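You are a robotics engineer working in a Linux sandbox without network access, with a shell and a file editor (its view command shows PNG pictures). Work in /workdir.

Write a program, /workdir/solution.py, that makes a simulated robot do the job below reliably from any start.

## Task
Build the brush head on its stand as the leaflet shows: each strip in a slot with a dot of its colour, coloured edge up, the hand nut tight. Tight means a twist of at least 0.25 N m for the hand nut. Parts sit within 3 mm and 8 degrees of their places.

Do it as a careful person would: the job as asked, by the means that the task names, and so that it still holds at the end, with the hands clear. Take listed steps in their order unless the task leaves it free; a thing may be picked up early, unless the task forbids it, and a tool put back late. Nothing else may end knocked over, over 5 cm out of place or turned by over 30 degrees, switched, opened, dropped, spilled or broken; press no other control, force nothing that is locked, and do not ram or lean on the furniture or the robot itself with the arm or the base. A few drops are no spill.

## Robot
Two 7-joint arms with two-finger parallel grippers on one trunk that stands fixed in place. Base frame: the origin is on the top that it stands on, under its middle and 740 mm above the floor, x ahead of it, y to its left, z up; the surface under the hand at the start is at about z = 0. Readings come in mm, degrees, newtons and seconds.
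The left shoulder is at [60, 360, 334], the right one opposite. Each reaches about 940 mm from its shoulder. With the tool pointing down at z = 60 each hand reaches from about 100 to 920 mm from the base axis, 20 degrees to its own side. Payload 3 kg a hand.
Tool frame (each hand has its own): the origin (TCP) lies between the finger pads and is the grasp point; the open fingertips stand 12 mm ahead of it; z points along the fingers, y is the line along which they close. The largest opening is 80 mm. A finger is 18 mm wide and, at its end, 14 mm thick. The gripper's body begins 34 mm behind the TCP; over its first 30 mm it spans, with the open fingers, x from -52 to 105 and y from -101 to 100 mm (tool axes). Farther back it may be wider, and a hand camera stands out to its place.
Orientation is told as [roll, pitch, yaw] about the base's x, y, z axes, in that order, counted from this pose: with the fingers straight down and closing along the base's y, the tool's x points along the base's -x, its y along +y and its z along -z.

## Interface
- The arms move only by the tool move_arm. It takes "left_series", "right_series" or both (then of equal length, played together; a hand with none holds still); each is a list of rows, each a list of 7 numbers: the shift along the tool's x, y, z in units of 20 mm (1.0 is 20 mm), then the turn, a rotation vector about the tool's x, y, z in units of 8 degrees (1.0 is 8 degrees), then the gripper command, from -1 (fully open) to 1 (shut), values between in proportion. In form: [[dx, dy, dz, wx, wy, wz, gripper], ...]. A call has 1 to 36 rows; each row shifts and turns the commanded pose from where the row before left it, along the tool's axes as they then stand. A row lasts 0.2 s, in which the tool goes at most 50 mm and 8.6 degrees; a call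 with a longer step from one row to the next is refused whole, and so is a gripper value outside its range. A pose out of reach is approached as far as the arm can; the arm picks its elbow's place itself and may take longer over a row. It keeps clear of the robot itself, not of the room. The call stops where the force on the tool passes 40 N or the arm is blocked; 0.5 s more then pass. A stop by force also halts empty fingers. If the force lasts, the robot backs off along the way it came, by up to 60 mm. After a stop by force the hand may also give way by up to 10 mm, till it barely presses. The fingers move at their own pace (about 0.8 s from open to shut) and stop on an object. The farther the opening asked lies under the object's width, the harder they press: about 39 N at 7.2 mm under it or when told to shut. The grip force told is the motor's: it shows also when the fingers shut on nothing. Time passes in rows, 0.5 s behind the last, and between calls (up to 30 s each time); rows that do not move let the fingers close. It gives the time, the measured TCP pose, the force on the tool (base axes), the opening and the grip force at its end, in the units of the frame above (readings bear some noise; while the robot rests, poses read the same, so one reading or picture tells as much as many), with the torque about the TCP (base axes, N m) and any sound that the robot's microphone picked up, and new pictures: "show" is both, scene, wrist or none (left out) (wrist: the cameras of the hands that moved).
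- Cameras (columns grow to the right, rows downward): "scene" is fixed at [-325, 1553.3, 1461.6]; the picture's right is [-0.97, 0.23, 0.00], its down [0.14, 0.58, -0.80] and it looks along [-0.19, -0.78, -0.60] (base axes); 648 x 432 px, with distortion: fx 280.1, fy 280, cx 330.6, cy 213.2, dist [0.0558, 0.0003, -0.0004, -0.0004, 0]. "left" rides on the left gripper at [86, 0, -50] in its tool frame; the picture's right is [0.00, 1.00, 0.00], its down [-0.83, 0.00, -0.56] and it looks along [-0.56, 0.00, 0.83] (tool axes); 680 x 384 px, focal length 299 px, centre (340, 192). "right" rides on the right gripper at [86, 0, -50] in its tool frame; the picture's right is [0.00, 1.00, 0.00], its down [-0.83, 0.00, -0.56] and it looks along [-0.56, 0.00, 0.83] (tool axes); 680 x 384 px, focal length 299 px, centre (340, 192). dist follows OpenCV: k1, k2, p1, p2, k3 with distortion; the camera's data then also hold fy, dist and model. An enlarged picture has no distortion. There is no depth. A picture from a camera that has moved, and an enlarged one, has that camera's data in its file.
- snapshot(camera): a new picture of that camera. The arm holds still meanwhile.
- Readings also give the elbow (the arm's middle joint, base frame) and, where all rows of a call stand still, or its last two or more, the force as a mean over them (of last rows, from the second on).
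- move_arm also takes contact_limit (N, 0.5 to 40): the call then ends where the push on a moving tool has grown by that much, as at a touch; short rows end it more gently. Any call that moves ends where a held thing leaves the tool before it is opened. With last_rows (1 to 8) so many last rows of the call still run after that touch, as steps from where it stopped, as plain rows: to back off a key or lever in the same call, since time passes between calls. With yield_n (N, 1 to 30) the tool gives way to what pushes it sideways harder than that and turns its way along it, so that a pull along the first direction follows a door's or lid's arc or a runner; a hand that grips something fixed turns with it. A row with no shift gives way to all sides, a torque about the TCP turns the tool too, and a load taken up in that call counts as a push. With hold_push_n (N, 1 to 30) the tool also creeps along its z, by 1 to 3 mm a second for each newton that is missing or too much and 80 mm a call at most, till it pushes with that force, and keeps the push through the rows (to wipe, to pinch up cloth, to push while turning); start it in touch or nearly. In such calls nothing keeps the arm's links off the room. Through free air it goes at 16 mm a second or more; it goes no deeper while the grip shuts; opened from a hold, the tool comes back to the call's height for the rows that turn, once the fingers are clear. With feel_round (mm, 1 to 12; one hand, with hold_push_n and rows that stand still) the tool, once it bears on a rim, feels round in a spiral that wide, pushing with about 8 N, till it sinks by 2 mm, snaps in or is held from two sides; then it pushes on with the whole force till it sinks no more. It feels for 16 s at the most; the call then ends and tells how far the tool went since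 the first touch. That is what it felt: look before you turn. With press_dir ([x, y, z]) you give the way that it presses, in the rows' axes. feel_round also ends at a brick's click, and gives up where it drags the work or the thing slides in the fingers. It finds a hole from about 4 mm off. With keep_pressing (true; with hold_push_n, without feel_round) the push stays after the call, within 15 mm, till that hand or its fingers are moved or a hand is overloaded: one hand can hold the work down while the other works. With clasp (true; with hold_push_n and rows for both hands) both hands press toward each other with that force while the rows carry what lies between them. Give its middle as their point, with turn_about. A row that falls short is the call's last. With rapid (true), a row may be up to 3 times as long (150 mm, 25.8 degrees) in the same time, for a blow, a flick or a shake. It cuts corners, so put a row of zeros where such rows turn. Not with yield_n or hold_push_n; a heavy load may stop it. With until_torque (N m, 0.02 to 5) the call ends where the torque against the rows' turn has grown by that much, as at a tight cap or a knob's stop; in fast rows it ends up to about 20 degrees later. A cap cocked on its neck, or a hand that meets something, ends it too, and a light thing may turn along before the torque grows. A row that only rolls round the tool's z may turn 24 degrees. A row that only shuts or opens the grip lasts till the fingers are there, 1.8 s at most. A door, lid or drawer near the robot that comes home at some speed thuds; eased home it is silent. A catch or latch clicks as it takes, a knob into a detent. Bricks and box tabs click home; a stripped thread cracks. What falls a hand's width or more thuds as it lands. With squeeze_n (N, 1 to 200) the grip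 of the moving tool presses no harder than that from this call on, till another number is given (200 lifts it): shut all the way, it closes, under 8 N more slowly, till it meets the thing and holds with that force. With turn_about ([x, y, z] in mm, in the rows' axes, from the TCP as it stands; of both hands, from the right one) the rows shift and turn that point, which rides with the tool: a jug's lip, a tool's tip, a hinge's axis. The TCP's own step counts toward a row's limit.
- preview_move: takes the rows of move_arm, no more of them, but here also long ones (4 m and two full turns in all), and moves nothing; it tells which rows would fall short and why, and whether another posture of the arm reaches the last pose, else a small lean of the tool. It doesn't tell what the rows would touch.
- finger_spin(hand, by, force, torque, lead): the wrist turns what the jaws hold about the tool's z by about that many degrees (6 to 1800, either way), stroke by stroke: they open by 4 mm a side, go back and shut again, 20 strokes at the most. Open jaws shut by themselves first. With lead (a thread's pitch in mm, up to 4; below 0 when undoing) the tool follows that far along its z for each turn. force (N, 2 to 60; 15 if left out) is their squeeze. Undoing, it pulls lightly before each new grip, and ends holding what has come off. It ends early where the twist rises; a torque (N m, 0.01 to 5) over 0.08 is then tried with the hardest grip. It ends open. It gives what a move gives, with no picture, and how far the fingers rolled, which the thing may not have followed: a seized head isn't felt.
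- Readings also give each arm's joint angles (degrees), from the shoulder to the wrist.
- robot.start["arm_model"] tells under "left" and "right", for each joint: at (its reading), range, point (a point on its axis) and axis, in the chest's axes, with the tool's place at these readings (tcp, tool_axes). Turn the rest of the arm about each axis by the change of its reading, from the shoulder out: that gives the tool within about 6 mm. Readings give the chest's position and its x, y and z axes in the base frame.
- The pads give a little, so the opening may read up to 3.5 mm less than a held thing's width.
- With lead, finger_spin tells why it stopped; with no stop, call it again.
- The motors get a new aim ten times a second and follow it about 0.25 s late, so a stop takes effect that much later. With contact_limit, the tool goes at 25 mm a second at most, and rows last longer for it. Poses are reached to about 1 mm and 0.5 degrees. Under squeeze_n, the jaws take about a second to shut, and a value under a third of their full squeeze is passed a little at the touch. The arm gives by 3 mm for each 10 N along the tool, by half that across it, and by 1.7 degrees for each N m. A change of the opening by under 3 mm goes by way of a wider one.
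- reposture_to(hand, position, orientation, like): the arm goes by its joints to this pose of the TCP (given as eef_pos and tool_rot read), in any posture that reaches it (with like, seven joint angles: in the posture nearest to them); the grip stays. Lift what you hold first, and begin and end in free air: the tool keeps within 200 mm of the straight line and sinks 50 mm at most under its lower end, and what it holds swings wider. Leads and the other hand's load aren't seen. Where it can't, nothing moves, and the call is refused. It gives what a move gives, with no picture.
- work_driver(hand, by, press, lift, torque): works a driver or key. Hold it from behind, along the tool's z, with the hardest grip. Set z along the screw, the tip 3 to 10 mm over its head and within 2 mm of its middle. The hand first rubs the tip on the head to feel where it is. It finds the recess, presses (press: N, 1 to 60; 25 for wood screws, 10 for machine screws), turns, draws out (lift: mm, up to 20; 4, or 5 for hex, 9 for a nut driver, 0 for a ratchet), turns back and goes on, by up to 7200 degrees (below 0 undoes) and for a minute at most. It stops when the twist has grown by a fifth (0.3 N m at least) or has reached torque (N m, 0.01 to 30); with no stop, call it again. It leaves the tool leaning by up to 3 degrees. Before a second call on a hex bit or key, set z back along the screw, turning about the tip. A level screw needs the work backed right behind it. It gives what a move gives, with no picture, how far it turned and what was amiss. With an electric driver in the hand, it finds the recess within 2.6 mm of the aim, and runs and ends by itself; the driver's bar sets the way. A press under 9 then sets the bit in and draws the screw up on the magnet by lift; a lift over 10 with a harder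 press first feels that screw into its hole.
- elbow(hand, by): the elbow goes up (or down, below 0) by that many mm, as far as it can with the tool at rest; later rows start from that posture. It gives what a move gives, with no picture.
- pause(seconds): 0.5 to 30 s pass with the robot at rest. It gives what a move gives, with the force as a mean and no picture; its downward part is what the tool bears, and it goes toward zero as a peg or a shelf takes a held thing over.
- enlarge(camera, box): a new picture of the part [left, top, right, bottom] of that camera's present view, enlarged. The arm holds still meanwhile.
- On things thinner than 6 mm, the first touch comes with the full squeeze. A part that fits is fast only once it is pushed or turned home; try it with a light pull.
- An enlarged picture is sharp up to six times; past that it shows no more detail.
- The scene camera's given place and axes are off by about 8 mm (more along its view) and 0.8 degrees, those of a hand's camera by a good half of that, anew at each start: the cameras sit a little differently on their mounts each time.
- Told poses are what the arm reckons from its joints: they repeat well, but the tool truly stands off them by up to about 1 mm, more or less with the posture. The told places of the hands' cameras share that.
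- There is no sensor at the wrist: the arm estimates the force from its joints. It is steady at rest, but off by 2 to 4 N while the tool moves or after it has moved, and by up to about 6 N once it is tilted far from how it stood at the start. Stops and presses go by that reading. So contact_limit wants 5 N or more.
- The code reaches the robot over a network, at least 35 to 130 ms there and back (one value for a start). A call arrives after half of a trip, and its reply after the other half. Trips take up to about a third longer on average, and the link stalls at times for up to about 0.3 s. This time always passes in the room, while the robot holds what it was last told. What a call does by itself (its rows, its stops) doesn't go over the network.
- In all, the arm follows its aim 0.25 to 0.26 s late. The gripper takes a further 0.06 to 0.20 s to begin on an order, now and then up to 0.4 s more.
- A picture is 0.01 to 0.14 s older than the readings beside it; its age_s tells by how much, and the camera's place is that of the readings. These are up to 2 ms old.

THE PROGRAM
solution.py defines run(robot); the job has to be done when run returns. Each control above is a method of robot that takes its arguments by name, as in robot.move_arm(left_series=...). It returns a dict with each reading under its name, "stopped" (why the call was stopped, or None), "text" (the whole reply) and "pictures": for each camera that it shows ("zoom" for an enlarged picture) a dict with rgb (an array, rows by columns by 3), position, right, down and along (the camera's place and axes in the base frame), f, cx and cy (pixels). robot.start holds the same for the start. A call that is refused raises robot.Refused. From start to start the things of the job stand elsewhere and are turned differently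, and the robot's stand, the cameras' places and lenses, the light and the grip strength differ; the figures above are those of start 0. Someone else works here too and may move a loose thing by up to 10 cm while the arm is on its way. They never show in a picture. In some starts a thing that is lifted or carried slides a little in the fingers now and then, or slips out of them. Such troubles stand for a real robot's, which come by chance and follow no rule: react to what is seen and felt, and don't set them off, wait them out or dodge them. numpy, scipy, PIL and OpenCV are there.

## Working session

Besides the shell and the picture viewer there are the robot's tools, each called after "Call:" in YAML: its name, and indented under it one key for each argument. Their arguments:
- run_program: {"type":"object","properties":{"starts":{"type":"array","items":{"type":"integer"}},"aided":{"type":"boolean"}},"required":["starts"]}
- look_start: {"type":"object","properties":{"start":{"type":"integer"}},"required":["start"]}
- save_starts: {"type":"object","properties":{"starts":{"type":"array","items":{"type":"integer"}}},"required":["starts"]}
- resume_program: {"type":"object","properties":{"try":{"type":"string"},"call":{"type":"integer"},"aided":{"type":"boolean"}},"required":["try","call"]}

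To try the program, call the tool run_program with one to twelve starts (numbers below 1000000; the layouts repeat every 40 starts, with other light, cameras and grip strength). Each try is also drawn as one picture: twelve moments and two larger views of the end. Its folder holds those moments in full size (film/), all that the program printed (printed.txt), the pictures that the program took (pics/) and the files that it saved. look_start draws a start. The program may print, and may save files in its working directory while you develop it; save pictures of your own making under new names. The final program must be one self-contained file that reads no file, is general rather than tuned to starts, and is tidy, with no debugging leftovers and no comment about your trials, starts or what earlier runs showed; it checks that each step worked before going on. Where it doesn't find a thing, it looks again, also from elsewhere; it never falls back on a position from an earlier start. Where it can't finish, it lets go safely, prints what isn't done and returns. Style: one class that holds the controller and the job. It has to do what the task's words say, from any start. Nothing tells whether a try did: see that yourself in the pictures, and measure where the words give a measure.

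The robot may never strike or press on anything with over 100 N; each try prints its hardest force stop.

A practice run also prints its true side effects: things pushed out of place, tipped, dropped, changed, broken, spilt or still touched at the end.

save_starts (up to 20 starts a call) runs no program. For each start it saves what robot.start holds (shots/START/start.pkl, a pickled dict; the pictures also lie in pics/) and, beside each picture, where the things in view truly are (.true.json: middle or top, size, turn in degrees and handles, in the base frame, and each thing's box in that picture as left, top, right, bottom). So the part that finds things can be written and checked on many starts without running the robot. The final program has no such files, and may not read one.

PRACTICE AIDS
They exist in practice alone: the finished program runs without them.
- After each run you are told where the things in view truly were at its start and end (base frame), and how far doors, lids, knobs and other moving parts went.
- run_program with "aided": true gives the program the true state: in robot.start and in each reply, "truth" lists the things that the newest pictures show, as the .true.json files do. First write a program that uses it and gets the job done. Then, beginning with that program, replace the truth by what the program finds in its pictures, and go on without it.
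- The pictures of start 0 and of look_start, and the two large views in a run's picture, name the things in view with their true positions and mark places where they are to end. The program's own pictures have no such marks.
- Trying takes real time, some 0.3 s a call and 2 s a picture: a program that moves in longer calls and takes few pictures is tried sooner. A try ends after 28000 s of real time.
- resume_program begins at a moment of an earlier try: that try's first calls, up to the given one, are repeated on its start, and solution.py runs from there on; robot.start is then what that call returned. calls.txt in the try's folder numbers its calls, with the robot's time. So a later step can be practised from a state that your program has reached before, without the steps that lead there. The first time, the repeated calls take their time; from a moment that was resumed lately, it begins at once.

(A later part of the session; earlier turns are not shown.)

```bash
cd /workdir; sed -n 1,420p src/70_job.py
```

```text
    # ------------------------------------------------------------------ the job

    def find_kit(self):
        """Finds the stand and the board roughly; gives the pictures taken."""
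        for hand in HANDS:
            self.move(hand, self.drawn_back(self.aim[hand], 350))
        shots, best = [], (0.0, None)
        for hand, x, y in (("right", 290, -30), ("left", 290, 380), ("right", 330, -400), ("left", 330, 700), ("left", 420, 150)):
            if len(shots) >= 2 and best[0] > 0.5:
                break
            for shot in self.wide_look([hand], (x, y, 0), 480):
                shots.append(shot)
                best = max(best, self.spot_kit(shot), key=lambda entry: entry[0])
        if best[0] < 0.2:
            raise RuntimeError("found no stand")
        self.stand = estimate(best[1], (20, 20, 0.2, 0.05, 0.05, 6), "stand")
        self.board = best[1] @ shift(-25, 0, -BOARD_TOP)
        self.leaflet = self.spot_leaflet(shots)
        return shots

    def calibrate(self, shots):
        """Looks at the kit from all sides, which gives its pose and how the cameras sit; tells whether all fits."""
        for hand, side in zip(HANDS, (1, -1)):
            for x, y, distance, slant, yaw in ((-70, 190, 400, 0, 0), (-20, 70, 290, 25, 0), (-20, 70, 290, 0, 75),
                                               (-20, 70, 290, 0, -75), (-20, 70, 290, 15, 170), (-90, 0, 380, 0, 0)):
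                shots += self.wide_look([hand], apply(self.stand.pose, np.array([[x, side * y, 0]]))[0], distance, slant, -side * yaw)
        for lens in self.lens.values():
            lens.pose = lens.prior
        cameras = list(self.lens.values()) + [shot.wobble for shot in shots]
        for _ in range(2):
            matches = [self.coarse_match(shot, self.stand) for shot in shots]
            for _ in range(3):
                self.adjust(matches, [self.stand] + list(self.lens.values()))
        self.fit(shots, [self.stand], (6, 4, 2), cameras)
        self.board = self.stand.pose @ shift(-25, 0, -BOARD_TOP)
        strips = [estimate(self.rack_pose(colour, i), (3, 2, 0.3, 0.7, 0.3, 1), colour) for colour in COLOURS for i in range(4)]
        self.loose = list(strips)
        self.fit(shots, [self.stand] + strips, (2, 1, 0.7), cameras)
        self.board = shift(*self.stand.pose[:2, 3]) @ turn(Z, yaw_of(self.stand.pose)) @ shift(-25)
        self.loose = [strip for strip in strips if strip.share > 0.45]
        return self.stand.share > 0.6

    def survey(self):
        """Finds the kit and all its parts."""
        shots = self.find_kit()
        if not self.calibrate(shots):
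            shots = self.find_kit()
            if not self.calibrate(shots):
                raise RuntimeError("could not measure the stand")
        self.leaflet = self.spot_leaflet(shots)
        self.builders = [hand for hand in HANDS if self.plan_mount(hand, "ring", DOWN)]
        if not self.builders:
            raise RuntimeError("no arm reaches the stand")
        self.examine("washer", self.post().pose[:3, 3] + (POST_TOP + 2) * Z)
        for kind in ("hub", "flange", "nut", "ring", "washer"):
            self.look_for(kind, shots, STEPS.count(kind), [])
        for kind in NAMES:
            if len(self.loose_parts(kind)) < STEPS.count(kind):
                self.search(kind, STEPS.count(kind), self.stand.pose[:3, 3])

    def finished_head(self):
        """The parts of the head as they will stand when it is built."""
        built, self.built = self.built, []
        for kind in STEPS:
            self.built.append(estimate(self.seats(kind)[0], np.ones(6), kind))
        built, self.built = self.built, built
        return built

    def stays_in_reach(self, part):
        """Whether the part could still be fetched with the whole head in the way."""
        built, self.built = self.built, self.finished_head()
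        ways = self.plan_fetch(part)
        self.built = built
        return bool(ways)

    def clear_the_way(self):
        """Moves the parts for the last steps that the growing head would shut in."""
        for kind in STEPS[-4:]:
            for _ in range(3):
                parts = self.loose_parts(kind)
                if len(parts) < STEPS.count(kind) or any(self.stays_in_reach(part) for part in parts):
                    break
                self.shift_part(parts[0])

    def look_at_stand(self, hand):
        """Measures the stand and the hub on it from where the hand is; looks round for it if it has moved."""
        before = self.stand.pose
        tip = before[:3, 3] + TIP * Z
        shots = [self.close_shot(hand, tip - 95 * Z, 75), self.close_shot(hand, tip - 18 * Z, 26)]
        self.stand.prior = self.stand.pose = shift(*before[:2, 3], BOARD_TOP) @ turn(Z, yaw_of(before))
        self.stand.sigma = np.array([3, 3, 0.6, 0.1, 0.1, 3])
        self.fit(shots, [self.stand], (4, 3, 2, 1.2, 0.8, 0.5))
        if self.stand.share < 0.45:
            shot = self.wide_shot(hand)
            poses = [before @ turn(Z, yaw) for yaw in range(-42, 43, 4)]
            self.stand.prior = self.stand.pose = self.rank_poses(shot, "stand", poses, 110)[0][1]
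            self.stand.prior[:3, 3] = self.cast(shot, self.project(shot, self.stand.pose[:3, 3]), before[2, 3])[0]
            self.stand.sigma[:2] = 10
            self.fit([shot], [self.stand], (10, 6, 3, 1.5))
            if self.stand.share < 0.45:
                self.stand.pose = before
                return False
        for part in self.built:
            part.pose = self.stand.pose @ inv(before) @ part.pose
        return np.linalg.norm(self.stand.pose[:3, 3] - before[:3, 3]) < 8

    def look_at_hub(self, hand):
        """Measures the hub, which has some play on the spindle; tells whether it is where it was."""
        hub = next(part for part in self.built if part.kind == "hub")
        fresh = estimate(hub.pose, (2, 2, 0.3, 0.3, 0.3, 4), "hub")
        fresh.prior = shift(*hub.pose[:2, 3], self.stand.pose[2, 3] + HUB_MIDDLE) @ turn(Z, yaw_of(hub.pose))
        shot = self.close_shot(hand, hub.pose[:3, 3] + ROUND["hub"][1] / 2 * Z, 36)
        self.built = [fresh if part is hub else part for part in self.built]
        self.fit([shot], [fresh], (2, 1.2, 0.7, 0.4))
        if fresh.share > 0.65:
            return True
        fresh.pose = hub.pose
        return False

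    def lower_onto(self, seat):
        """Lowers the held part toward its seat by feel; tells whether it went on far enough to be let go."""
        part, hand = self.held, self.held.hand
        kind, base, half = part.kind, self.stand.pose[2, 3], self.drop_of(part.kind, seat)
        _, over, last = self.mount_path(kind, seat, part.in_hand)
        bottom = (last @ part.in_hand)[2, 3] - half

        def with_bottom_at(height):
            return shift(z=max(height - bottom, 0)) @ last

        if kind in COLOURS:
            entry = seat[2, 3] + half + 1
            inside, enough = entry - 9, entry - 25
        else:
            entry, inside = base + TIP, base + SHOULDER - 6
            enough = {"nut": entry - 3.5, "washer": entry - 8}.get(kind, max(base + SHOULDER - 10, bottom + 3))
        if (self.move(hand, over, 25) and self.move(hand, with_bottom_at(entry + 12), 14)
                and self.home_in(hand, with_bottom_at(entry + 6), 3) and self.home_in(hand, with_bottom_at(entry + 3), 3)
                and self.home_in(hand, with_bottom_at(inside), 1.8, contact_limit=7) and inside > bottom):
            self.move(hand, last, 3.5, contact_limit=12)
        if not self.holds() or (self.tcp(hand) @ part.in_hand)[2, 3] - half < enough:
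            return True
        self.move(hand, over, 12)
        return False

    def find_on_stand(self, hand, kind, seat):
        """The part on its seat or stuck somewhere over it, or None if the picture shows neither."""
        shot = self.close_shot(hand, seat[:3, 3] + self.drop_of(kind, seat) * Z, 55)
        spins = {"nut": range(0, 45, 5), "hub": (-4, 0, 4)}.get(kind, [0])
        pose = self.rank_poses(shot, kind, [seat @ turn(Z, spin) for spin in spins], 0)[0][1]
        part = estimate(pose, (1, 1, 0.5, 1.2, 1.2, 4), kind)
        self.fit([shot], [part], (2, 1.2, 0.7))
        if part.share < 0.8:
            reach = 50 if kind in COLOURS else self.stand.pose[2, 3] + TIP + self.drop_of(kind, seat) - seat[2, 3]
            spins = {"nut": spins, "hub": range(-40, 41, 8)}.get(kind, [0])
            poses = [seat @ shift(z=lift) @ turn(Z, spin) for lift in np.arange(3, reach, 2.0) for spin in spins]
            raised = estimate(self.rank_poses(shot, kind, poses, 1)[0][1], (1, 1, 2, 5, 5, 4), kind)
            self.fit([shot], [raised], (2, 1.2, 0.7))
            part = raised if raised.share > part.share + 0.08 else part
        return part if part.share > 0.55 and part.seen >= 20 else None

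    def check_seat(self, hand, kind, seat, fast):
        """Looks whether a part has come down to its seat, and notes it as built or, if not or not fast, as loose."""
        part = self.find_on_stand(hand, kind, seat)
        for yaw in (60, -60):
            if part is None or part.pose[2, 3] > seat[2, 3] + 2:
                viewer = self.go_look([hand], seat[:3, 3], 230, 15, yaw)
                part = self.find_on_stand(viewer, kind, seat) if viewer else part
        if part is None:
            return False
        if part.pose[2, 3] > seat[2, 3] + 2 or not fast:
            self.loose.append(part)
            return False
        part.pose = part.pose if kind == "hub" else seat
        if kind == "hub":
            part.pose[2, 3] = seat[2, 3]
        self.built.append(part)
        return True

    def go_to_stand(self):
        """Carries the held part to a view of the stand; gives the way on from there, or None."""
        part = self.held
        for _ in range(4):
            ways = self.plan_mount(part.hand, part.kind, part.in_hand) if self.holds() and self.look_in_hand() else []
            if not ways:
                return None
            if self.enter(ways[0]):
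                return ways[0]
        return None

    def mount_held(self, kind):
        """Puts the part in the hand on the stand, if it is of this kind; tells whether it sits there."""
        part, hand = self.held, self.held.hand
        way = None
        for nudge in NUDGES:
            way = way or self.go_to_stand()
            if way is None or part.kind != kind:
                break
            self.move(hand, way.path[0], 25)
            self.settle(hand)
            planned = part.in_hand
            if not (self.holds() and ((kind in COLOURS and self.look_at_hub(hand)) or self.look_at_stand(hand))
                    and self.look_in_hand() and part.kind == kind and part.in_hand[:3, 2] @ planned[:3, 2] > 0.995):
                way = None
                continue
            seat = self.seats(kind)[way.index]
            if self.lower_onto(seat @ shift(*nudge) @ shift(LEAD_IN * (kind in COLOURS))):
                return self.leave_on_stand(part, way, seat)
        if self.holds():
            self.set_down()
        return False

    def grip_nut(self, hand, seat):
        """Takes the seated nut with the hardest grip, the wrist turned back far enough for a quarter turn."""
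        arm = self.arm[hand]
        limit = arm.high[6] if arm.axes[6] @ arm.tool[:3, 2] > 0 else arm.low[6]
        back = max(105 - abs(limit - self.joints(hand)[6]), 0)
        grip = shift(*seat[:3, 3] + 5 * Z) @ turn(Z, yaw_of(self.aim[hand] @ DOWN) + back) @ DOWN
        self.set_jaws(hand, 54)
        if self.move(hand, grip, 4):
            self.home_in(hand, grip, 1)
        self.set_jaws(hand, 0)

    def nut_stands_fast(self, hand):
        """Turns the gripped nut on in small steps; tells whether the twist grew hard or the pads slid round its corners."""
        openings, self.nut_twist = [self.now[hand + "_opening"]], 0.0
        while len(openings) <= 30 and self.nut_twist < HARD and self.move(hand, self.aim[hand] @ turn(Z, 3)):
            openings.append(self.now[hand + "_opening"])
            self.nut_twist = max(self.nut_twist, self.twist(hand))
        return self.nut_twist >= HARD or (openings - np.minimum.accumulate(openings)).max() > 1

    def tighten(self, hand, seat):
        """Spins the nut down and turns it home; tells whether it is tight."""
        self.spin(hand, 1, FIRM)
        if self.jaw[hand] < 45:
            return False
        self.grip_nut(hand, seat)
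        # A weak grip passes on more twist in brisk turns than in slow ones.
        for _ in range(4 if self.now[hand + "_gripper_force"] < WEAK_GRIP else 0):
            self.roll(hand, 92)
            self.grip_nut(hand, seat)
        return self.nut_stands_fast(hand)

    def leave_on_stand(self, part, way, seat):
        """Lets go of a part that is on its way down, a nut after tightening it, and checks that it is seated."""
        hand = part.hand
        fast = part.kind != "nut" or (self.held is not None and self.tighten(hand, seat))
        if self.held is not None:
            self.let_go()
        self.move(hand, shift(z=way.path[1][2, 3] - self.aim[hand][2, 3]) @ self.aim[hand], 15)
        self.move(hand, way.path[0], 25)
        self.settle(hand)
        return self.check_seat(hand, part.kind, seat, fast)

    def choose(self, kind):
        """The loose part of this kind to use next, with the ways to fetch it."""
        parts = self.loose_parts(kind)
        if kind in COLOURS:
            parts.sort(key=lambda part: (part.pose[2, 2] < 0.9, part.pose[0, 3]))
        elif len(parts) > 1:
            parts.sort(key=self.stays_in_reach)
        return parts[0], self.plan_fetch(parts[0])

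    def do_step(self, kind):
        """Mounts one part; finds parts again that have moved or fallen."""
        self.last_seen = None
        for _ in range(36):
            needed = STEPS[len(self.built):].count(kind)
            if len(self.loose_parts(kind)) < needed and self.last_seen is not None:
                self.search(kind, needed, self.last_seen)
                self.last_seen = None
            if not self.loose_parts(kind) and not self.search(kind, 1, self.stand.pose[:3, 3]):
                raise RuntimeError(f"found no {NAMES[kind]}")
            part, ways = self.choose(kind)
            if not ways:
                self.shift_part(part)
            elif self.pick(part, ways[0]) and self.mount_held(kind):
                return
        raise RuntimeError(f"could not mount the {NAMES[kind]}")

    def withdraw(self):
        """Puts down what is still held and takes both hands out of the way."""
        if self.holds():
            self.set_down()
        for hand in HANDS:
            self.park(hand)

    def run(self):
        try:
            self.survey()
            self.clear_the_way()
            for kind in STEPS:
                self.do_step(kind)
        except (RuntimeError, self.robot.Refused) as trouble:
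            print(f"Stopped: {trouble}. Not done:", ", ".join(NAMES[kind] for kind in STEPS[len(self.built):]))
        try:
            self.withdraw()
        except (RuntimeError, self.robot.Refused) as trouble:
            print(f"The hands are not clear: {trouble}")
        if len(self.built) == len(STEPS):
            print(f"The brush head is built; its nut stands fast at a twist of {self.nut_twist:.2f} N m.")


def run(robot):
    BrushHeadJob(robot).run()
```

```bash
cd /workdir; ls runs | tail -40; ls runs/032* | head -30
```

```text
032_start1010
032_start1012
032_start1013
032_start1014
032_start1015
032_start1016
032_start1017
032_start1018
032_start1019
032_start1020
032_start1021
032_start1022
033_start121
034_start156
035_start121
036_start156
037_start156
038_start156
039_start1
039_start13
039_start3
039_start4
039_start6
040_start13
040_start17
040_start20
040_start21
040_start25
040_start3
040_start32
040_start34
040_start4
041_start17
041_start3
041_start4
042_start17
042_start3
042_start4
043_start25
043_start4
runs/032_start1010:
calls.txt
film
film.png
fits.pkl
log.txt
pics
printed.txt
s001.pkl
s002.pkl
s003.pkl
s004.pkl
s005.pkl
s006.pkl
s007.pkl
s008.pkl
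s009.pkl
s010.pkl
s011.pkl
s012.pkl
s013.pkl
s014.pkl
s015.pkl
s016.pkl
s017.pkl
s018.pkl
s019.pkl
s020.pkl
s021.pkl
s022.pkl
```

```bash
cd /workdir; cat src/60_grasp.py
```

```text
    # ------------------------------------------------------------------ planning grips

    @staticmethod
    def pinch_line(kind, in_hand):
        """The line of a part, in its own axes, that the pads turn onto their closing line."""
        closing = in_hand[1, :3]
        if kind in COLOURS or abs(closing[2]) > 0.7:
            return np.sign(closing) * np.eye(3)[np.abs(closing).argmax()]
        return unit(closing * [1, 1, 0])

    def width_in(self, kind, in_hand):
        """The width of a part between the fingers."""
        line = self.pinch_line(kind, in_hand)
        if kind in COLOURS:
            return np.abs(line) @ STRIP
        return ROUND[kind][1] if line[2] else 37.0 if kind == "nut" else 2 * ROUND[kind][0]

    def settled(self, kind, in_hand):
        """The pose that a part takes once the pads have squared and centred it."""
        pose = in_hand @ turn(np.cross(self.pinch_line(kind, in_hand), in_hand[1, :3]), np.degrees(1))
        pose[1, 3] = 0.0
        return pose

    def stances(self, part):
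        """The ways to pinch a part: frames with y on the closing line and z upward.

        With each come half the height and half the width of the patch on which the pads can take hold.
        """
        kind, pose = part.kind, part.pose
        if kind in COLOURS:
            turns = [turn(angles, 1) for angles in Rotation.create_group("O").as_rotvec(degrees=True)]
            found = [(pose @ shift(2 * abs(one[1, 1])) @ one, np.abs(one[:3, 2]) @ STRIP / 2,
                      max(np.abs(one[:3, 0]) @ STRIP / 2 - 10, 2)) for one in turns]
        else:
            radius, height = ROUND[kind]
            uphill = pose @ turn(Z, np.degrees(np.arctan2(pose[2, 1], pose[2, 0])) * (tilt_of(pose) > 1))
            spins = [pose @ turn(Z, spin) for spin in range(0, 360, 45)] if kind == "nut" else [
                uphill @ turn(Z, spin) for spin in range(0, 360, 15)]
            found = [(frame @ turn(Y, 90 * k), *((0, height / 2) if k % 2 else (height / 2, radius / 10)))
                     for frame in spins for k in range(4)]
            found += [(uphill @ turn(Y, 90) @ turn(Z, spin), radius, radius / 3) for spin in (90, -90)]
        return [stance for stance in found if stance[0][2, 2] > 0.6]

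    def grips(self, part, stances, pitches, rolls=(0,), short=0.0):
        """Tool poses that pinch a part near its top, or so many mm short of it, in the stances; each with a cost."""
        pad, grips = self.box_points((-9, 0, -10), (9, 0, 12), 2), []
        for pitch, roll, (rank, overlap) in product(pitches, rolls, enumerate(OVERLAPS[part.kind])):
            reach = 12 * np.cos(np.radians(pitch)) + 9 * abs(np.sin(np.radians(pitch)))
            hold = shift(short * np.sign(pitch), 0, reach - overlap) @ turn(Y, pitch) @ turn(X, roll) @ DOWN
            aside, _, up = apply(hold, pad).T
            for frame, half_height, half_width in stances:
                lean = 180 - tilt_of(frame @ hold)
                if lean < MOST_LEAN + 8 and np.abs(aside[up < -1]).min() < half_width:
                    grips.append((frame @ shift(z=half_height) @ hold,
                                  (0.2 if overlap > 3 else 1.5) * abs(pitch) + 0.12 * lean + 1.2 * abs(roll) + 2.5 * rank + 0.3 * short))
        return grips

    def plan_pick(self, hand, part, grips):
        """Ways to a grip: down from the carrying height to a pose with a view of the part, and on along the fingers."""
        paths, costs = [], []
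        for tool, cost in grips:
            view = tool @ shift(z=-75)
            lift = max(CARRY_HEIGHT - view[2, 3], 1.0)
            starts = [shift(z=lift) @ view] + [view @ shift(z=lift / tool[2, 2])] * int(tool[2, 2] > -0.98)
            paths += [[start, view, tool] for start in starts]
            costs += [cost] * len(starts)
        if not paths:
            return []
        opening = min(self.width_in(part.kind, inv(grips[0][0]) @ part.pose) + 13, 80)
        ways = self.plan(hand, paths, costs, opening, part, 2)
        for way in ways:
            way.opening, way.in_hand = opening, inv(way.path[-1]) @ part.pose
        return ways

    def seats(self, kind):
        """The poses in which the next part of this kind may end on the stand."""
        if kind in COLOURS:
            hub = next(part for part in self.built if part.kind == "hub")
            slots = [hub.pose @ turn(Z, 90 * k + 45 * COLOURS.index(kind)) @ shift(SLOT_RADIUS, 0, -0.25) for k in range(4)]
            return [slot for slot in slots if all(np.linalg.norm(slot[:3, 3] - part.pose[:3, 3]) > 15 for part in self.built)]
        below = COLLAR + sum(ROUND[part.kind][1] for part in self.built if part.kind in ROUND)
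        return [self.stand.pose @ shift(z=below + ROUND[kind][1] / 2) @ turn(Z, yaw)
                for yaw in range(0, 360, 90 if kind == "hub" else 30)]

    def release_pose(self, kind, seat, in_hand):
        """The tool's pose when the part is as far down toward its seat as the hand can take it."""
        tool = seat @ inv(in_hand)
        if kind in COLOURS:
            return tool
        if kind == "nut":
            return shift(z=4) @ tool
        fingertips = apply(tool, self.finger_points(0))[:, 2].min()
        return shift(z=max(self.stand.pose[2, 3] + TIP - 30.5 - tool[2, 3], seat[2, 3] - ROUND[kind][1] / 2 + 2.5 - fingertips, 1)) @ tool

    def mount_path(self, kind, seat, in_hand):
        """The poses from which the hand looks at the stand, hovers over the seat, and lets go."""
        last = self.release_pose(kind, seat, in_hand)
        tip = self.stand.pose[2, 3] + TIP
        lowest = self.part_points(kind, last @ in_hand)[:, 2].min()
        over = shift(z=max(tip + (28 if kind in COLOURS else 45) - lowest, tip + 72 - last[2, 3])) @ last
        eye = (over @ self.mount["left"])[:3, 3]
        target = self.stand.pose[:3, 3] + (SHOULDER - 22 if kind in COLOURS else TIP) * Z
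        sight = over[:3, :3] @ np.array([-np.sin(np.radians(22)), 0, np.cos(np.radians(22))])
        return [shift(*(target - eye - sight * (target - eye)[2] / sight[2])) @ over, over, last]

    def plan_mount(self, hand, kind, in_hand):
        """Ways to the stand with the part in the hand, the cramped near slots first; a way's index is that of its seat."""
        if 180 - tilt_of(in_hand) > MOST_PITCH[kind]:
            return []
        seats = self.seats(kind)
        paths, depths = [self.mount_path(kind, seat, in_hand) for seat in seats], np.array(seats)[:, 0, 3]
        return self.plan(hand, paths, 0.2 * (depths - depths.min()), self.width_in(kind, in_hand) + 6, enough=2)

    def plan_fetch(self, part):
        """Ways to pick the part up with a grip that also serves to mount it."""
        strip, ways = part.kind in COLOURS, []
        stances = [stance for stance in self.stances(part) if stance[0][:3, 2] @ part.pose[:3, 2] > 0.9]
        groups = [(stances, 0.0)]
        if strip:
            groups = [([stance for stance in stances if side * stance[0][:3, 0] @ part.pose[:3, 0] > 0.9], 3.0 - 3 * side) for side in (1, -1)]
        for pitch in (0, 6, -6, 12, -12, 20, -20, 32, -32):
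            for stances, penalty in groups:
                if abs(pitch) > MOST_PITCH[part.kind] - 3 or (ways and min(way.cost for way in ways) < 0.3 * abs(pitch) + penalty + 14):
                    continue
                for hand in HANDS:
                    picks = self.plan_pick(hand, part, self.grips(part, stances, [pitch], (0, 5, -5, 10, -10) if strip else (0,)))
                    mounts = picks and self.plan_mount(hand, part.kind, self.settled(part.kind, picks[0].in_hand))
                    for way in picks if mounts else ():
                        way.cost += penalty + mounts[0].cost
                        ways.append(way)
        return sorted(ways, key=lambda way: way.cost)

    @staticmethod
    def awkwardness(kind, up):
        """A cost for the further grips that a part needs when it rests with this direction of its own upward."""
        if kind in COLOURS:
            return (22, 40, 0 if up[2] > 0 else 60)[np.abs(up).argmax()]
        return 22 if abs(up[2]) < 0.7 else 44 * (up[2] < 0 and kind in ("hub", "nut"))

    def rests(self, kind, in_hand):
        """The ways to put a part down at the origin: the tool's pose, the pose that the part falls into, and a cost."""
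        line = self.pinch_line(kind, in_hand)
        across = np.cross(line, X if line[2] else Z)
        hand = np.vstack([self.finger_points(0), self.palm_points() + 1.5 * Z])
        rests = []
        for up in (across, -across, np.cross(line, across), np.cross(across, line)):
            if kind in COLOURS:
                spare = 15 if up[1] else 4
            else:
                spare = 42 if line[2] or (up[2] and kind != "hub") else 20 * abs(up[2])
            x, _, z = in_hand[:3, :3] @ up
            pitch = np.degrees(np.arctan2(x, -z))
            for lean in np.unique(np.array([-1, -0.7, -0.35, 0, 0.35, 0.7, 1] if spare > 15 else [-1, 0, 1]) * spare):
                if abs(wrap(pitch + lean)) <= MOST_LEAN:
                    tool, rest = turn(Y, pitch + lean) @ DOWN, turn(Y, pitch) @ DOWN @ in_hand
                    tool = shift(*-(tool @ in_hand)[:3, 3]) @ shift(z=0.3 + self.drop_of(kind, tool @ in_hand)) @ tool
                    rest[:3, 3] = self.drop_of(kind, rest) * Z
                    fall = max(1.6 - apply(tool, hand)[:, 2].min(), 0)
                    if fall < (2 if spare == 4 else 10):
                        rests.append((shift(z=fall) @ tool, rest, self.awkwardness(kind, up) + fall
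                                      + abs(lean) * (1.5 if spare == 4 else 0.35) + 0.1 * abs(wrap(pitch + lean))))
        return rests

    def free_spots(self, part):
        """Level places on the board or before it where there is room to grip the part, with their costs."""
        places = [(x, y, height) for x, height in ((-88, BOARD_TOP), (-175, 0)) for y in range(-240, 241, 30)]
        spots = apply(self.board, np.array(places + [(x, y, BOARD_TOP) for x in (-40, 0, 40) for y in (-244, 244)], float))
        room = self.gap(spots + 4 * Z, self.fixtures() + self.things([part]) + [self.plate()] + self.body())
        room -= 38 if part.kind in COLOURS else ROUND[part.kind][0]
        away = np.array([np.linalg.norm(spots[:, :2] - self.arm[hand].shoulder[:2], axis=1) for hand in HANDS])
        handy = [(away[i] > 310) & (away[i] < 700) & (away[1 - i] > 235) for i, hand in enumerate(HANDS) if hand in self.builders]
        good = np.any(handy, 0) & (room > 8) & (np.linalg.norm(spots[:, :2] - self.stand.pose[:2, 3], axis=1) > 135)
        return [(spot, 0.3 * max(40 - gap, 0) + BOARD_TOP - spot[2]) for spot, gap in zip(spots[good], room[good])]

    def plan_set_down(self, hand, part, in_hand, enough=1):
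        """Ways to put a part on a free spot; each tells how the part will rest there."""
        options, spots = [], self.free_spots(part)
        for (tool, rest, price), yaw in product(self.rests(part.kind, in_hand), range(0, 360, 30)):
            last = turn(Z, yaw) @ tool
            near, lift = shift(z=55) @ last, CARRY_HEIGHT - 55 - last[2, 3]
            for start in [shift(z=lift) @ near] + [near @ shift(z=lift / last[2, 2])] * int(last[2, 2] > -0.98):
                options += [(shift(*spot) @ np.array([start, near, last]), cost + price, shift(*spot) @ turn(Z, yaw) @ rest)
                            for spot, cost in spots]
        if not options:
            return []
        paths, costs, rests = zip(*options)
        ways = self.plan(hand, paths, costs, min(self.width_in(part.kind, in_hand) + 11, 80), part, enough)
        for way in ways:
            way.rest = rests[way.index]
        return ways

    def plan_shift(self, part, worst=np.inf):
        """Ways to pick the part up with any grip from which it can be set down for less than the worst cost."""
        kind, ways, prices = part.kind, [], {}
        rolls = (0, 8, -8) if kind in COLOURS + ("ring",) else (0,)
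        pitches = [side * pitch for pitch in (0, 15, 27, 38, 46, 52) for side in (1, -1)][1:]
        for short in (0, 6, 11, 15, 18):
            groups = {}
            for tool, cost in self.grips(part, self.stances(part), pitches[short > 0:], rolls, short):
                in_hand = self.settled(kind, inv(tool) @ part.pose)
                key = (*np.round(in_hand[:3, 3]), *np.round(10 * in_hand[:3, 2 * (kind in ROUND):3]).ravel())
                if key not in prices:
                    prices[key] = min((price for _, _, price in self.rests(kind, in_hand)), default=np.inf)
                if prices[key] < worst:
                    groups.setdefault(self.width_in(kind, in_hand), []).append((tool, cost + prices[key]))
            for way in (way for grips in groups.values() for hand in HANDS for way in self.plan_pick(hand, part, grips)):
                for put in self.plan_set_down(way.hand, part, self.settled(kind, way.in_hand)):
                    worst = min(worst, self.awkwardness(kind, put.rest[2, :3]) + 18)
                    way.cost += put.cost
                    ways.append(way)
            if ways and worst < 20:
                break
        return sorted(ways, key=lambda way: way.cost)

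    def outlook(self, kind, rest):
        """The cost of fetching a part that rests so, or at least of turning it further toward upright."""
        part = estimate(rest, np.ones(6), kind)
        ways = self.plan_fetch(part) or self.plan_shift(part, self.awkwardness(kind, rest[2, :3]))
        return ways[0].cost if ways else 200.0

    def choose_set_down(self, part):
        """The way to put the held part down that is best together with the grip after it, or None."""
        tried = []
        for way in self.plan_set_down(part.hand, part, part.in_hand, 24):
            if tried and (len(tried) == 8 or way.cost + 20 > min(other.cost for other in tried)):
                break
            if not any(np.allclose(way.rest, other.rest, atol=0.1) for other in tried):
                way.cost += self.outlook(part.kind, way.rest)
                tried.append(way)
        return min(tried, key=lambda way: way.cost, default=None)

    def pulls(self, part):
        """The best few level shifts that are open to a part, each with a cost by how many grips it then allows."""
        points, middle = self.part_points(part.kind, part.pose), part.pose[:3, 3]
        solids = self.fixtures() + self.things([part]) + self.ground()
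        deepest = min(self.gap(points, solids).min(), 0) - 2
        grips = self.grips(part, self.stances(part), (0, 15, -15, 27, -27, 46, -46))
        tools = np.array([tool for tool, _ in grips[::1 + len(grips) // 100]])
        opening = min(self.width_in(part.kind, shift() if part.kind in ROUND else turn(Z, 90)) + 13, 80)
        pulls = []
        for length, heading in product((22, 50, 90, 140), range(0, 360, 15)):
            pull = length * (self.board @ turn(Z, heading))[:3, 0]
            if self.on_bench(middle + pull) and self.gap(points + np.linspace(0, 1, 20)[:, None, None] * pull, solids).min() > deepest:
                free = (shift(*pull) @ tools)[np.isfinite(self.hand_cost(shift(*pull) @ tools, opening, part)), None]
                count = sum(np.isfinite(self.arm_cost(hand, free)[0]).sum() for hand in HANDS) if len(free) else 0
                pulls.append((pull, 0.08 * length - 10 * np.log(0.1 + count)))
        return sorted(pulls, key=lambda entry: entry[1])[:12]

    def plan_drag(self, part):
        """Ways to press one fingertip on a part that allows no grip, and to slide it to where there is more room."""
        if part.kind in COLOURS:
            up = np.abs(part.pose[2, :3]).argmax()
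            spots = np.insert(list(product((-0.6, 0, 0.6), repeat=2)), up, np.sign(part.pose[2, up]), 1) * STRIP / 2
        else:
            spots = self.polygon((ROUND[part.kind][0] + 9) / 2, 8) + np.sign(part.pose[2, 2]) * ROUND[part.kind][1] / 2 * Z
        tools, costs = [], []
        for spot, pitch, yaw, side in product(spots, (0, 20, -20, 32, -32, 40, 48), range(0, 360, 15), (47, -47)):
            tool = turn(Z, yaw) @ turn(Y, pitch) @ DOWN
            tools.append(shift(*apply(part.pose, spot[None])[0] - tool[:3, :3] @ [-9 * np.sign(pitch), side, 12]) @ tool)
            costs.append(0.2 * abs(pitch) + 0.2 * np.linalg.norm(spot))
        free = np.flatnonzero(np.isfinite(self.hand_cost(np.array(tools), 80, part)))
        options = [([shift(z=CARRY_HEIGHT - tools[i][2, 3]) @ tools[i], shift(z=25) @ tools[i], tools[i], shift(*pull) @ tools[i]],
                    costs[i] + cost) for pull, cost in self.pulls(part) for i in free]
        ways = [way for hand in HANDS if options for way in self.plan(hand, *zip(*options), 80, part, 1)]
        return sorted(ways, key=lambda way: way.cost)

    # ------------------------------------------------------------------ handling parts

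    def forget(self, part):
        self.loose = [other for other in self.loose if other is not part]
        self.last_seen = part.pose[:3, 3]

    def look_again(self, hand, part):
        """Measures a loose part from close by, taking its height as known; tells whether it still lies as it did."""
        before, fits = part.pose, []
        self.settle(hand)
        shot = self.close_shot(hand, before[:3, 3], 50 if part.kind in COLOURS + ("hub",) else 42)
        self.forget(part)
        for pose, reaches in ((before, (1.5, 1.0, 0.7)), (self.rank_poses(shot, part.kind, [before], 8)[0][1], (2.5, 1.5, 1.0, 0.7))):
            fits.append(estimate(pose, (2, 2, 2, 3, 3, 4), part.kind))
            self.fit([shot], fits[-1:], reaches)
        fresh = fits[1] if fits[1].share > fits[0].share + 0.05 else fits[0]
        unmoved = np.linalg.norm(fresh.pose[:3, 3] - before[:3, 3]) < 3
        if not self.is_seen([shot], fresh, 0.5 if unmoved else 0.75) or abs(fresh.pose[2, 3] - before[2, 3]) > 5:
            return False
        fresh.pose[:3, 3] = self.cast(shot, self.project(shot, fresh.pose[:3, 3]), before[2, 3])[0]
        flat = [one for one in self.laid_flat([shot], shot, fresh, 11) if abs(one.pose[2, 3] - before[2, 3]) < 3]
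        fresh = max([fresh] + flat, key=self.merit)
        self.turn_right_way(shot, fresh)
        part.kind, part.pose = fresh.kind, fresh.pose
        self.loose.append(part)
        return True

    def holds(self):
        """Whether a part is still between the fingers; if it has gone, it is taken to be somewhere below."""
        part = self.held
        if part is None:
            return False
        if "thud" in self.now["text"]:
            self.settle(part.hand)
        if abs(self.now[part.hand + "_opening"] - self.width_in(part.kind, part.in_hand) + 1) < 5.5:
            return True
        part.pose, self.held = self.tcp(part.hand) @ part.in_hand, None
        self.forget(part)
        self.set_jaws(part.hand, min(self.width_in(part.kind, part.in_hand) + 11, 80))
        return False

    def corrected_grip(self, part, way, planned):
        """The planned grip moved to where the part now shows, or None if the grip needs a new plan."""
        moved = part.pose[:3, 3] - planned[:3, 3]
        axis, was = part.pose[:3, 2], planned[:3, 2]
        if part.kind in ("ring", "flange", "washer"):
            axis = axis * np.sign(axis @ was)
        grip = shift(*moved) @ way.path[-1]
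        if part.kind in COLOURS + ("nut",):
            grip = part.pose @ inv(way.in_hand)
        swivel = Rotation.from_matrix((inv(way.path[-1]) @ grip)[:3, :3]).magnitude()
        if np.linalg.norm(moved) > 8 or axis @ was < 0.992 or swivel > 0.15:
            return None
        options = [shift(z=lift) @ grip for lift in (0, 0.5, 1, 1.5, 2)]
        return next((option for option in options if np.isfinite(self.hand_cost(option, way.opening, part, 1.0))), None)

    def close_in(self, hand, part, grip):
        """Brings the open fingers round a part, down to its floor if it is thin; tells whether nothing was in their way."""
        if not (self.move(hand, grip @ shift(z=-(24 + OVERLAPS[part.kind][0])), 20) and self.home_in(hand, grip, 4, contact_limit=10)):
            return False
        top = part.pose[2, 3] + self.drop_of(part.kind, part.pose)
        if top - apply(grip, self.finger_points(0))[:, 2].min() < 3.5:
            self.home_in(hand, shift(z=-2) @ grip, 0.7, contact_limit=5)
        return True

    def lift(self, hand, part):
        """Shuts the fingers on a part and raises it; tells whether it came free."""
        part.hand, part.origin = hand, self.tcp(hand)
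        part.in_hand = self.settled(part.kind, inv(part.origin) @ part.pose)
        if part.kind == "nut" and np.linalg.norm(part.pose[:2, 3] - self.stand.pose[:2, 3]) < 6:
            self.spin(hand, -1, 2 * FIRM)
        self.set_jaws(hand, 0)
        self.held, lifted = part, shift(z=36) @ self.aim[hand]
        lifted = lifted if self.in_reach(hand, [lifted]) else self.aim[hand] @ shift(z=-45)
        if self.holds() and (self.move(hand, lifted, 5, contact_limit=16) or "left the tool" in (self.now["stopped"] or "")):
            self.rise(hand)
            return True
        if self.holds():
            self.let_go()
        return False

    def pick(self, part, way):
        """Follows a planned way to the part and lifts it; tells whether the part is in the hand."""
        hand, planned = way.hand, part.pose
        self.set_jaws(hand, way.opening)
        if not self.enter(way):
            return False
        if self.move(hand, way.path[1]) and self.look_again(hand, part):
            grip = self.corrected_grip(part, way, planned)
            if grip is None:
                self.setbacks.append((hand, way.path[-1]))
                return False
            if self.close_in(hand, part, grip) and self.lift(hand, part):
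                return self.holds()
        self.setbacks.append((hand, way.path[-1]))
        self.forget(part)
        self.move(hand, self.aim[hand] @ shift(z=-40), 12)
        return False

    def look_in_hand(self):
        """Measures how the part sits between the fingers; tells whether that worked."""
        part, hand = self.held, self.held.hand
        tool = self.tcp(hand)
        shot = self.close_shot(hand, (tool @ part.in_hand)[:3, 3], {"hub": 44, "red": 42, "blue": 42, "flange": 30}.get(part.kind, 26))
        fresh = estimate(tool @ part.in_hand, (2, 2, 2, 4, 4, 4), part.kind)
        self.fit([shot], [fresh], (2.5, 1.5, 0.8, 0.5))
        if fresh.share < 0.85:
            poses = [tool @ shift(z=depth) @ turn(Y, pitch) @ part.in_hand @ turn(Z, spin)
                     for depth in (-4, 0, 4, 8) for pitch in range(-40, 41, 8)
                     for spin in {"hub": (-9, 0, 9), "nut": (-15, 0, 15)}.get(part.kind, [0])]
            other = self.best_fits(shot, part.kind, poses, 8, (3, 3, 3, 6, 6, 6))[0]
            fresh = other if other.seen ** 0.5 * (other.share - 0.52) > fresh.seen ** 0.5 * (fresh.share - 0.5) else fresh
        if fresh.share < 0.5 or fresh.seen < 22:
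            return False
        if part.kind in COLOURS + ("hub",) and fresh.share > 0.75:
            self.turn_right_way(shot, fresh)
        part.kind, part.in_hand = fresh.kind, inv(tool) @ fresh.pose
        return True

    def let_go(self):
        """Opens the fingers and notes where the part was left."""
        part, self.held = self.held, None
        part.pose = self.tcp(part.hand) @ part.in_hand
        self.forget(part)
        self.set_jaws(part.hand, self.width_in(part.kind, part.in_hand) + (7 if part.kind in COLOURS else 11))

    def set_down(self):
        """Puts the part in the hand on a free spot and looks how it lies there."""
        part, hand = self.held, self.held.hand
        for attempt in range(8):
            way = self.choose_set_down(part) if self.holds() else None
            if way is None:
                break
            if not (self.enter(way) and self.move(hand, way.path[1], 25) and self.holds()):
                continue
            start, near, last = way.path
            self.settle(hand)
            before = part.in_hand
            if self.holds() and self.look_in_hand() and part.in_hand[:3, 2] @ before[:3, 2] < 0.995 and attempt < 4:
                continue
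            if self.move(hand, shift(z=16) @ last, 10, contact_limit=8):
                self.move(hand, last, 2, contact_limit=6)
            if self.holds() and (self.tcp(hand)[2, 3] < last[2, 3] + 9 or attempt == 7):
                self.let_go()
                self.setbacks.append((hand, last))
                self.move(hand, self.aim[hand] @ shift(z=-35), 8)
                self.move(hand, start)
                self.examine(part.kind, way.rest[:3, 3], 3, estimate(way.rest, np.ones(6), part.kind))
                return
            self.setbacks += [(hand, last @ turn(Z, yaw)) for yaw in range(0, 360, 30)]
            self.move(hand, near, 15)
        if self.holds():
            self.put_back()

    def put_back(self):
        """The last resort for a part that finds no free spot: lowers it where it came from, till it touches."""
        hand, origin = self.held.hand, self.held.origin
        above = shift(z=CARRY_HEIGHT - origin[2, 3]) @ origin
        if not (self.in_reach(hand, [above, origin]) and self.move(hand, above, 25)):
            above = self.aim[hand]
        self.move(hand, shift(z=-above[2, 3]) @ above, 5, contact_limit=7)
        if self.holds():
            self.let_go()
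        self.move(hand, above, 15)

    def drag(self, part, way):
        """Slides a part along the planned way with a light press of a fingertip, and looks where it has got to."""
        hand, (start, over, touch, end) = way.hand, way.path
        self.set_jaws(hand, 80)
        if not self.enter(way):
            return
        if (self.move(hand, over, 25) and not self.home_in(hand, shift(z=-4) @ touch, 2, contact_limit=5)
                and self.tcp(hand)[2, 3] < touch[2, 3] + 3 and self.home_in(hand, shift(z=-2.2) @ self.tcp(hand), 2)):
            self.move(hand, end @ inv(touch) @ self.aim[hand], 5, contact_limit=12)
        pull = (self.tcp(hand) - touch)[:3, 3] * [1, 1, 0]
        self.move(hand, shift(*pull) @ start, 20)
        self.setbacks.append((hand, touch))
        self.forget(part)
        self.last_seen = self.last_seen + pull
        self.examine(part.kind, self.last_seen, 3, estimate(shift(*pull) @ part.pose, np.ones(6), part.kind))

    def shift_part(self, part):
        """Brings a part that lies awkwardly to a place where it lies better."""
        ways = self.plan_shift(part)
        if ways:
            if self.pick(part, ways[0]):
                self.look_in_hand()
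                self.set_down()
            return
        ways = self.plan_drag(part)
        if ways:
            self.drag(part, ways[0])
        else:
            self.forget(part)
```

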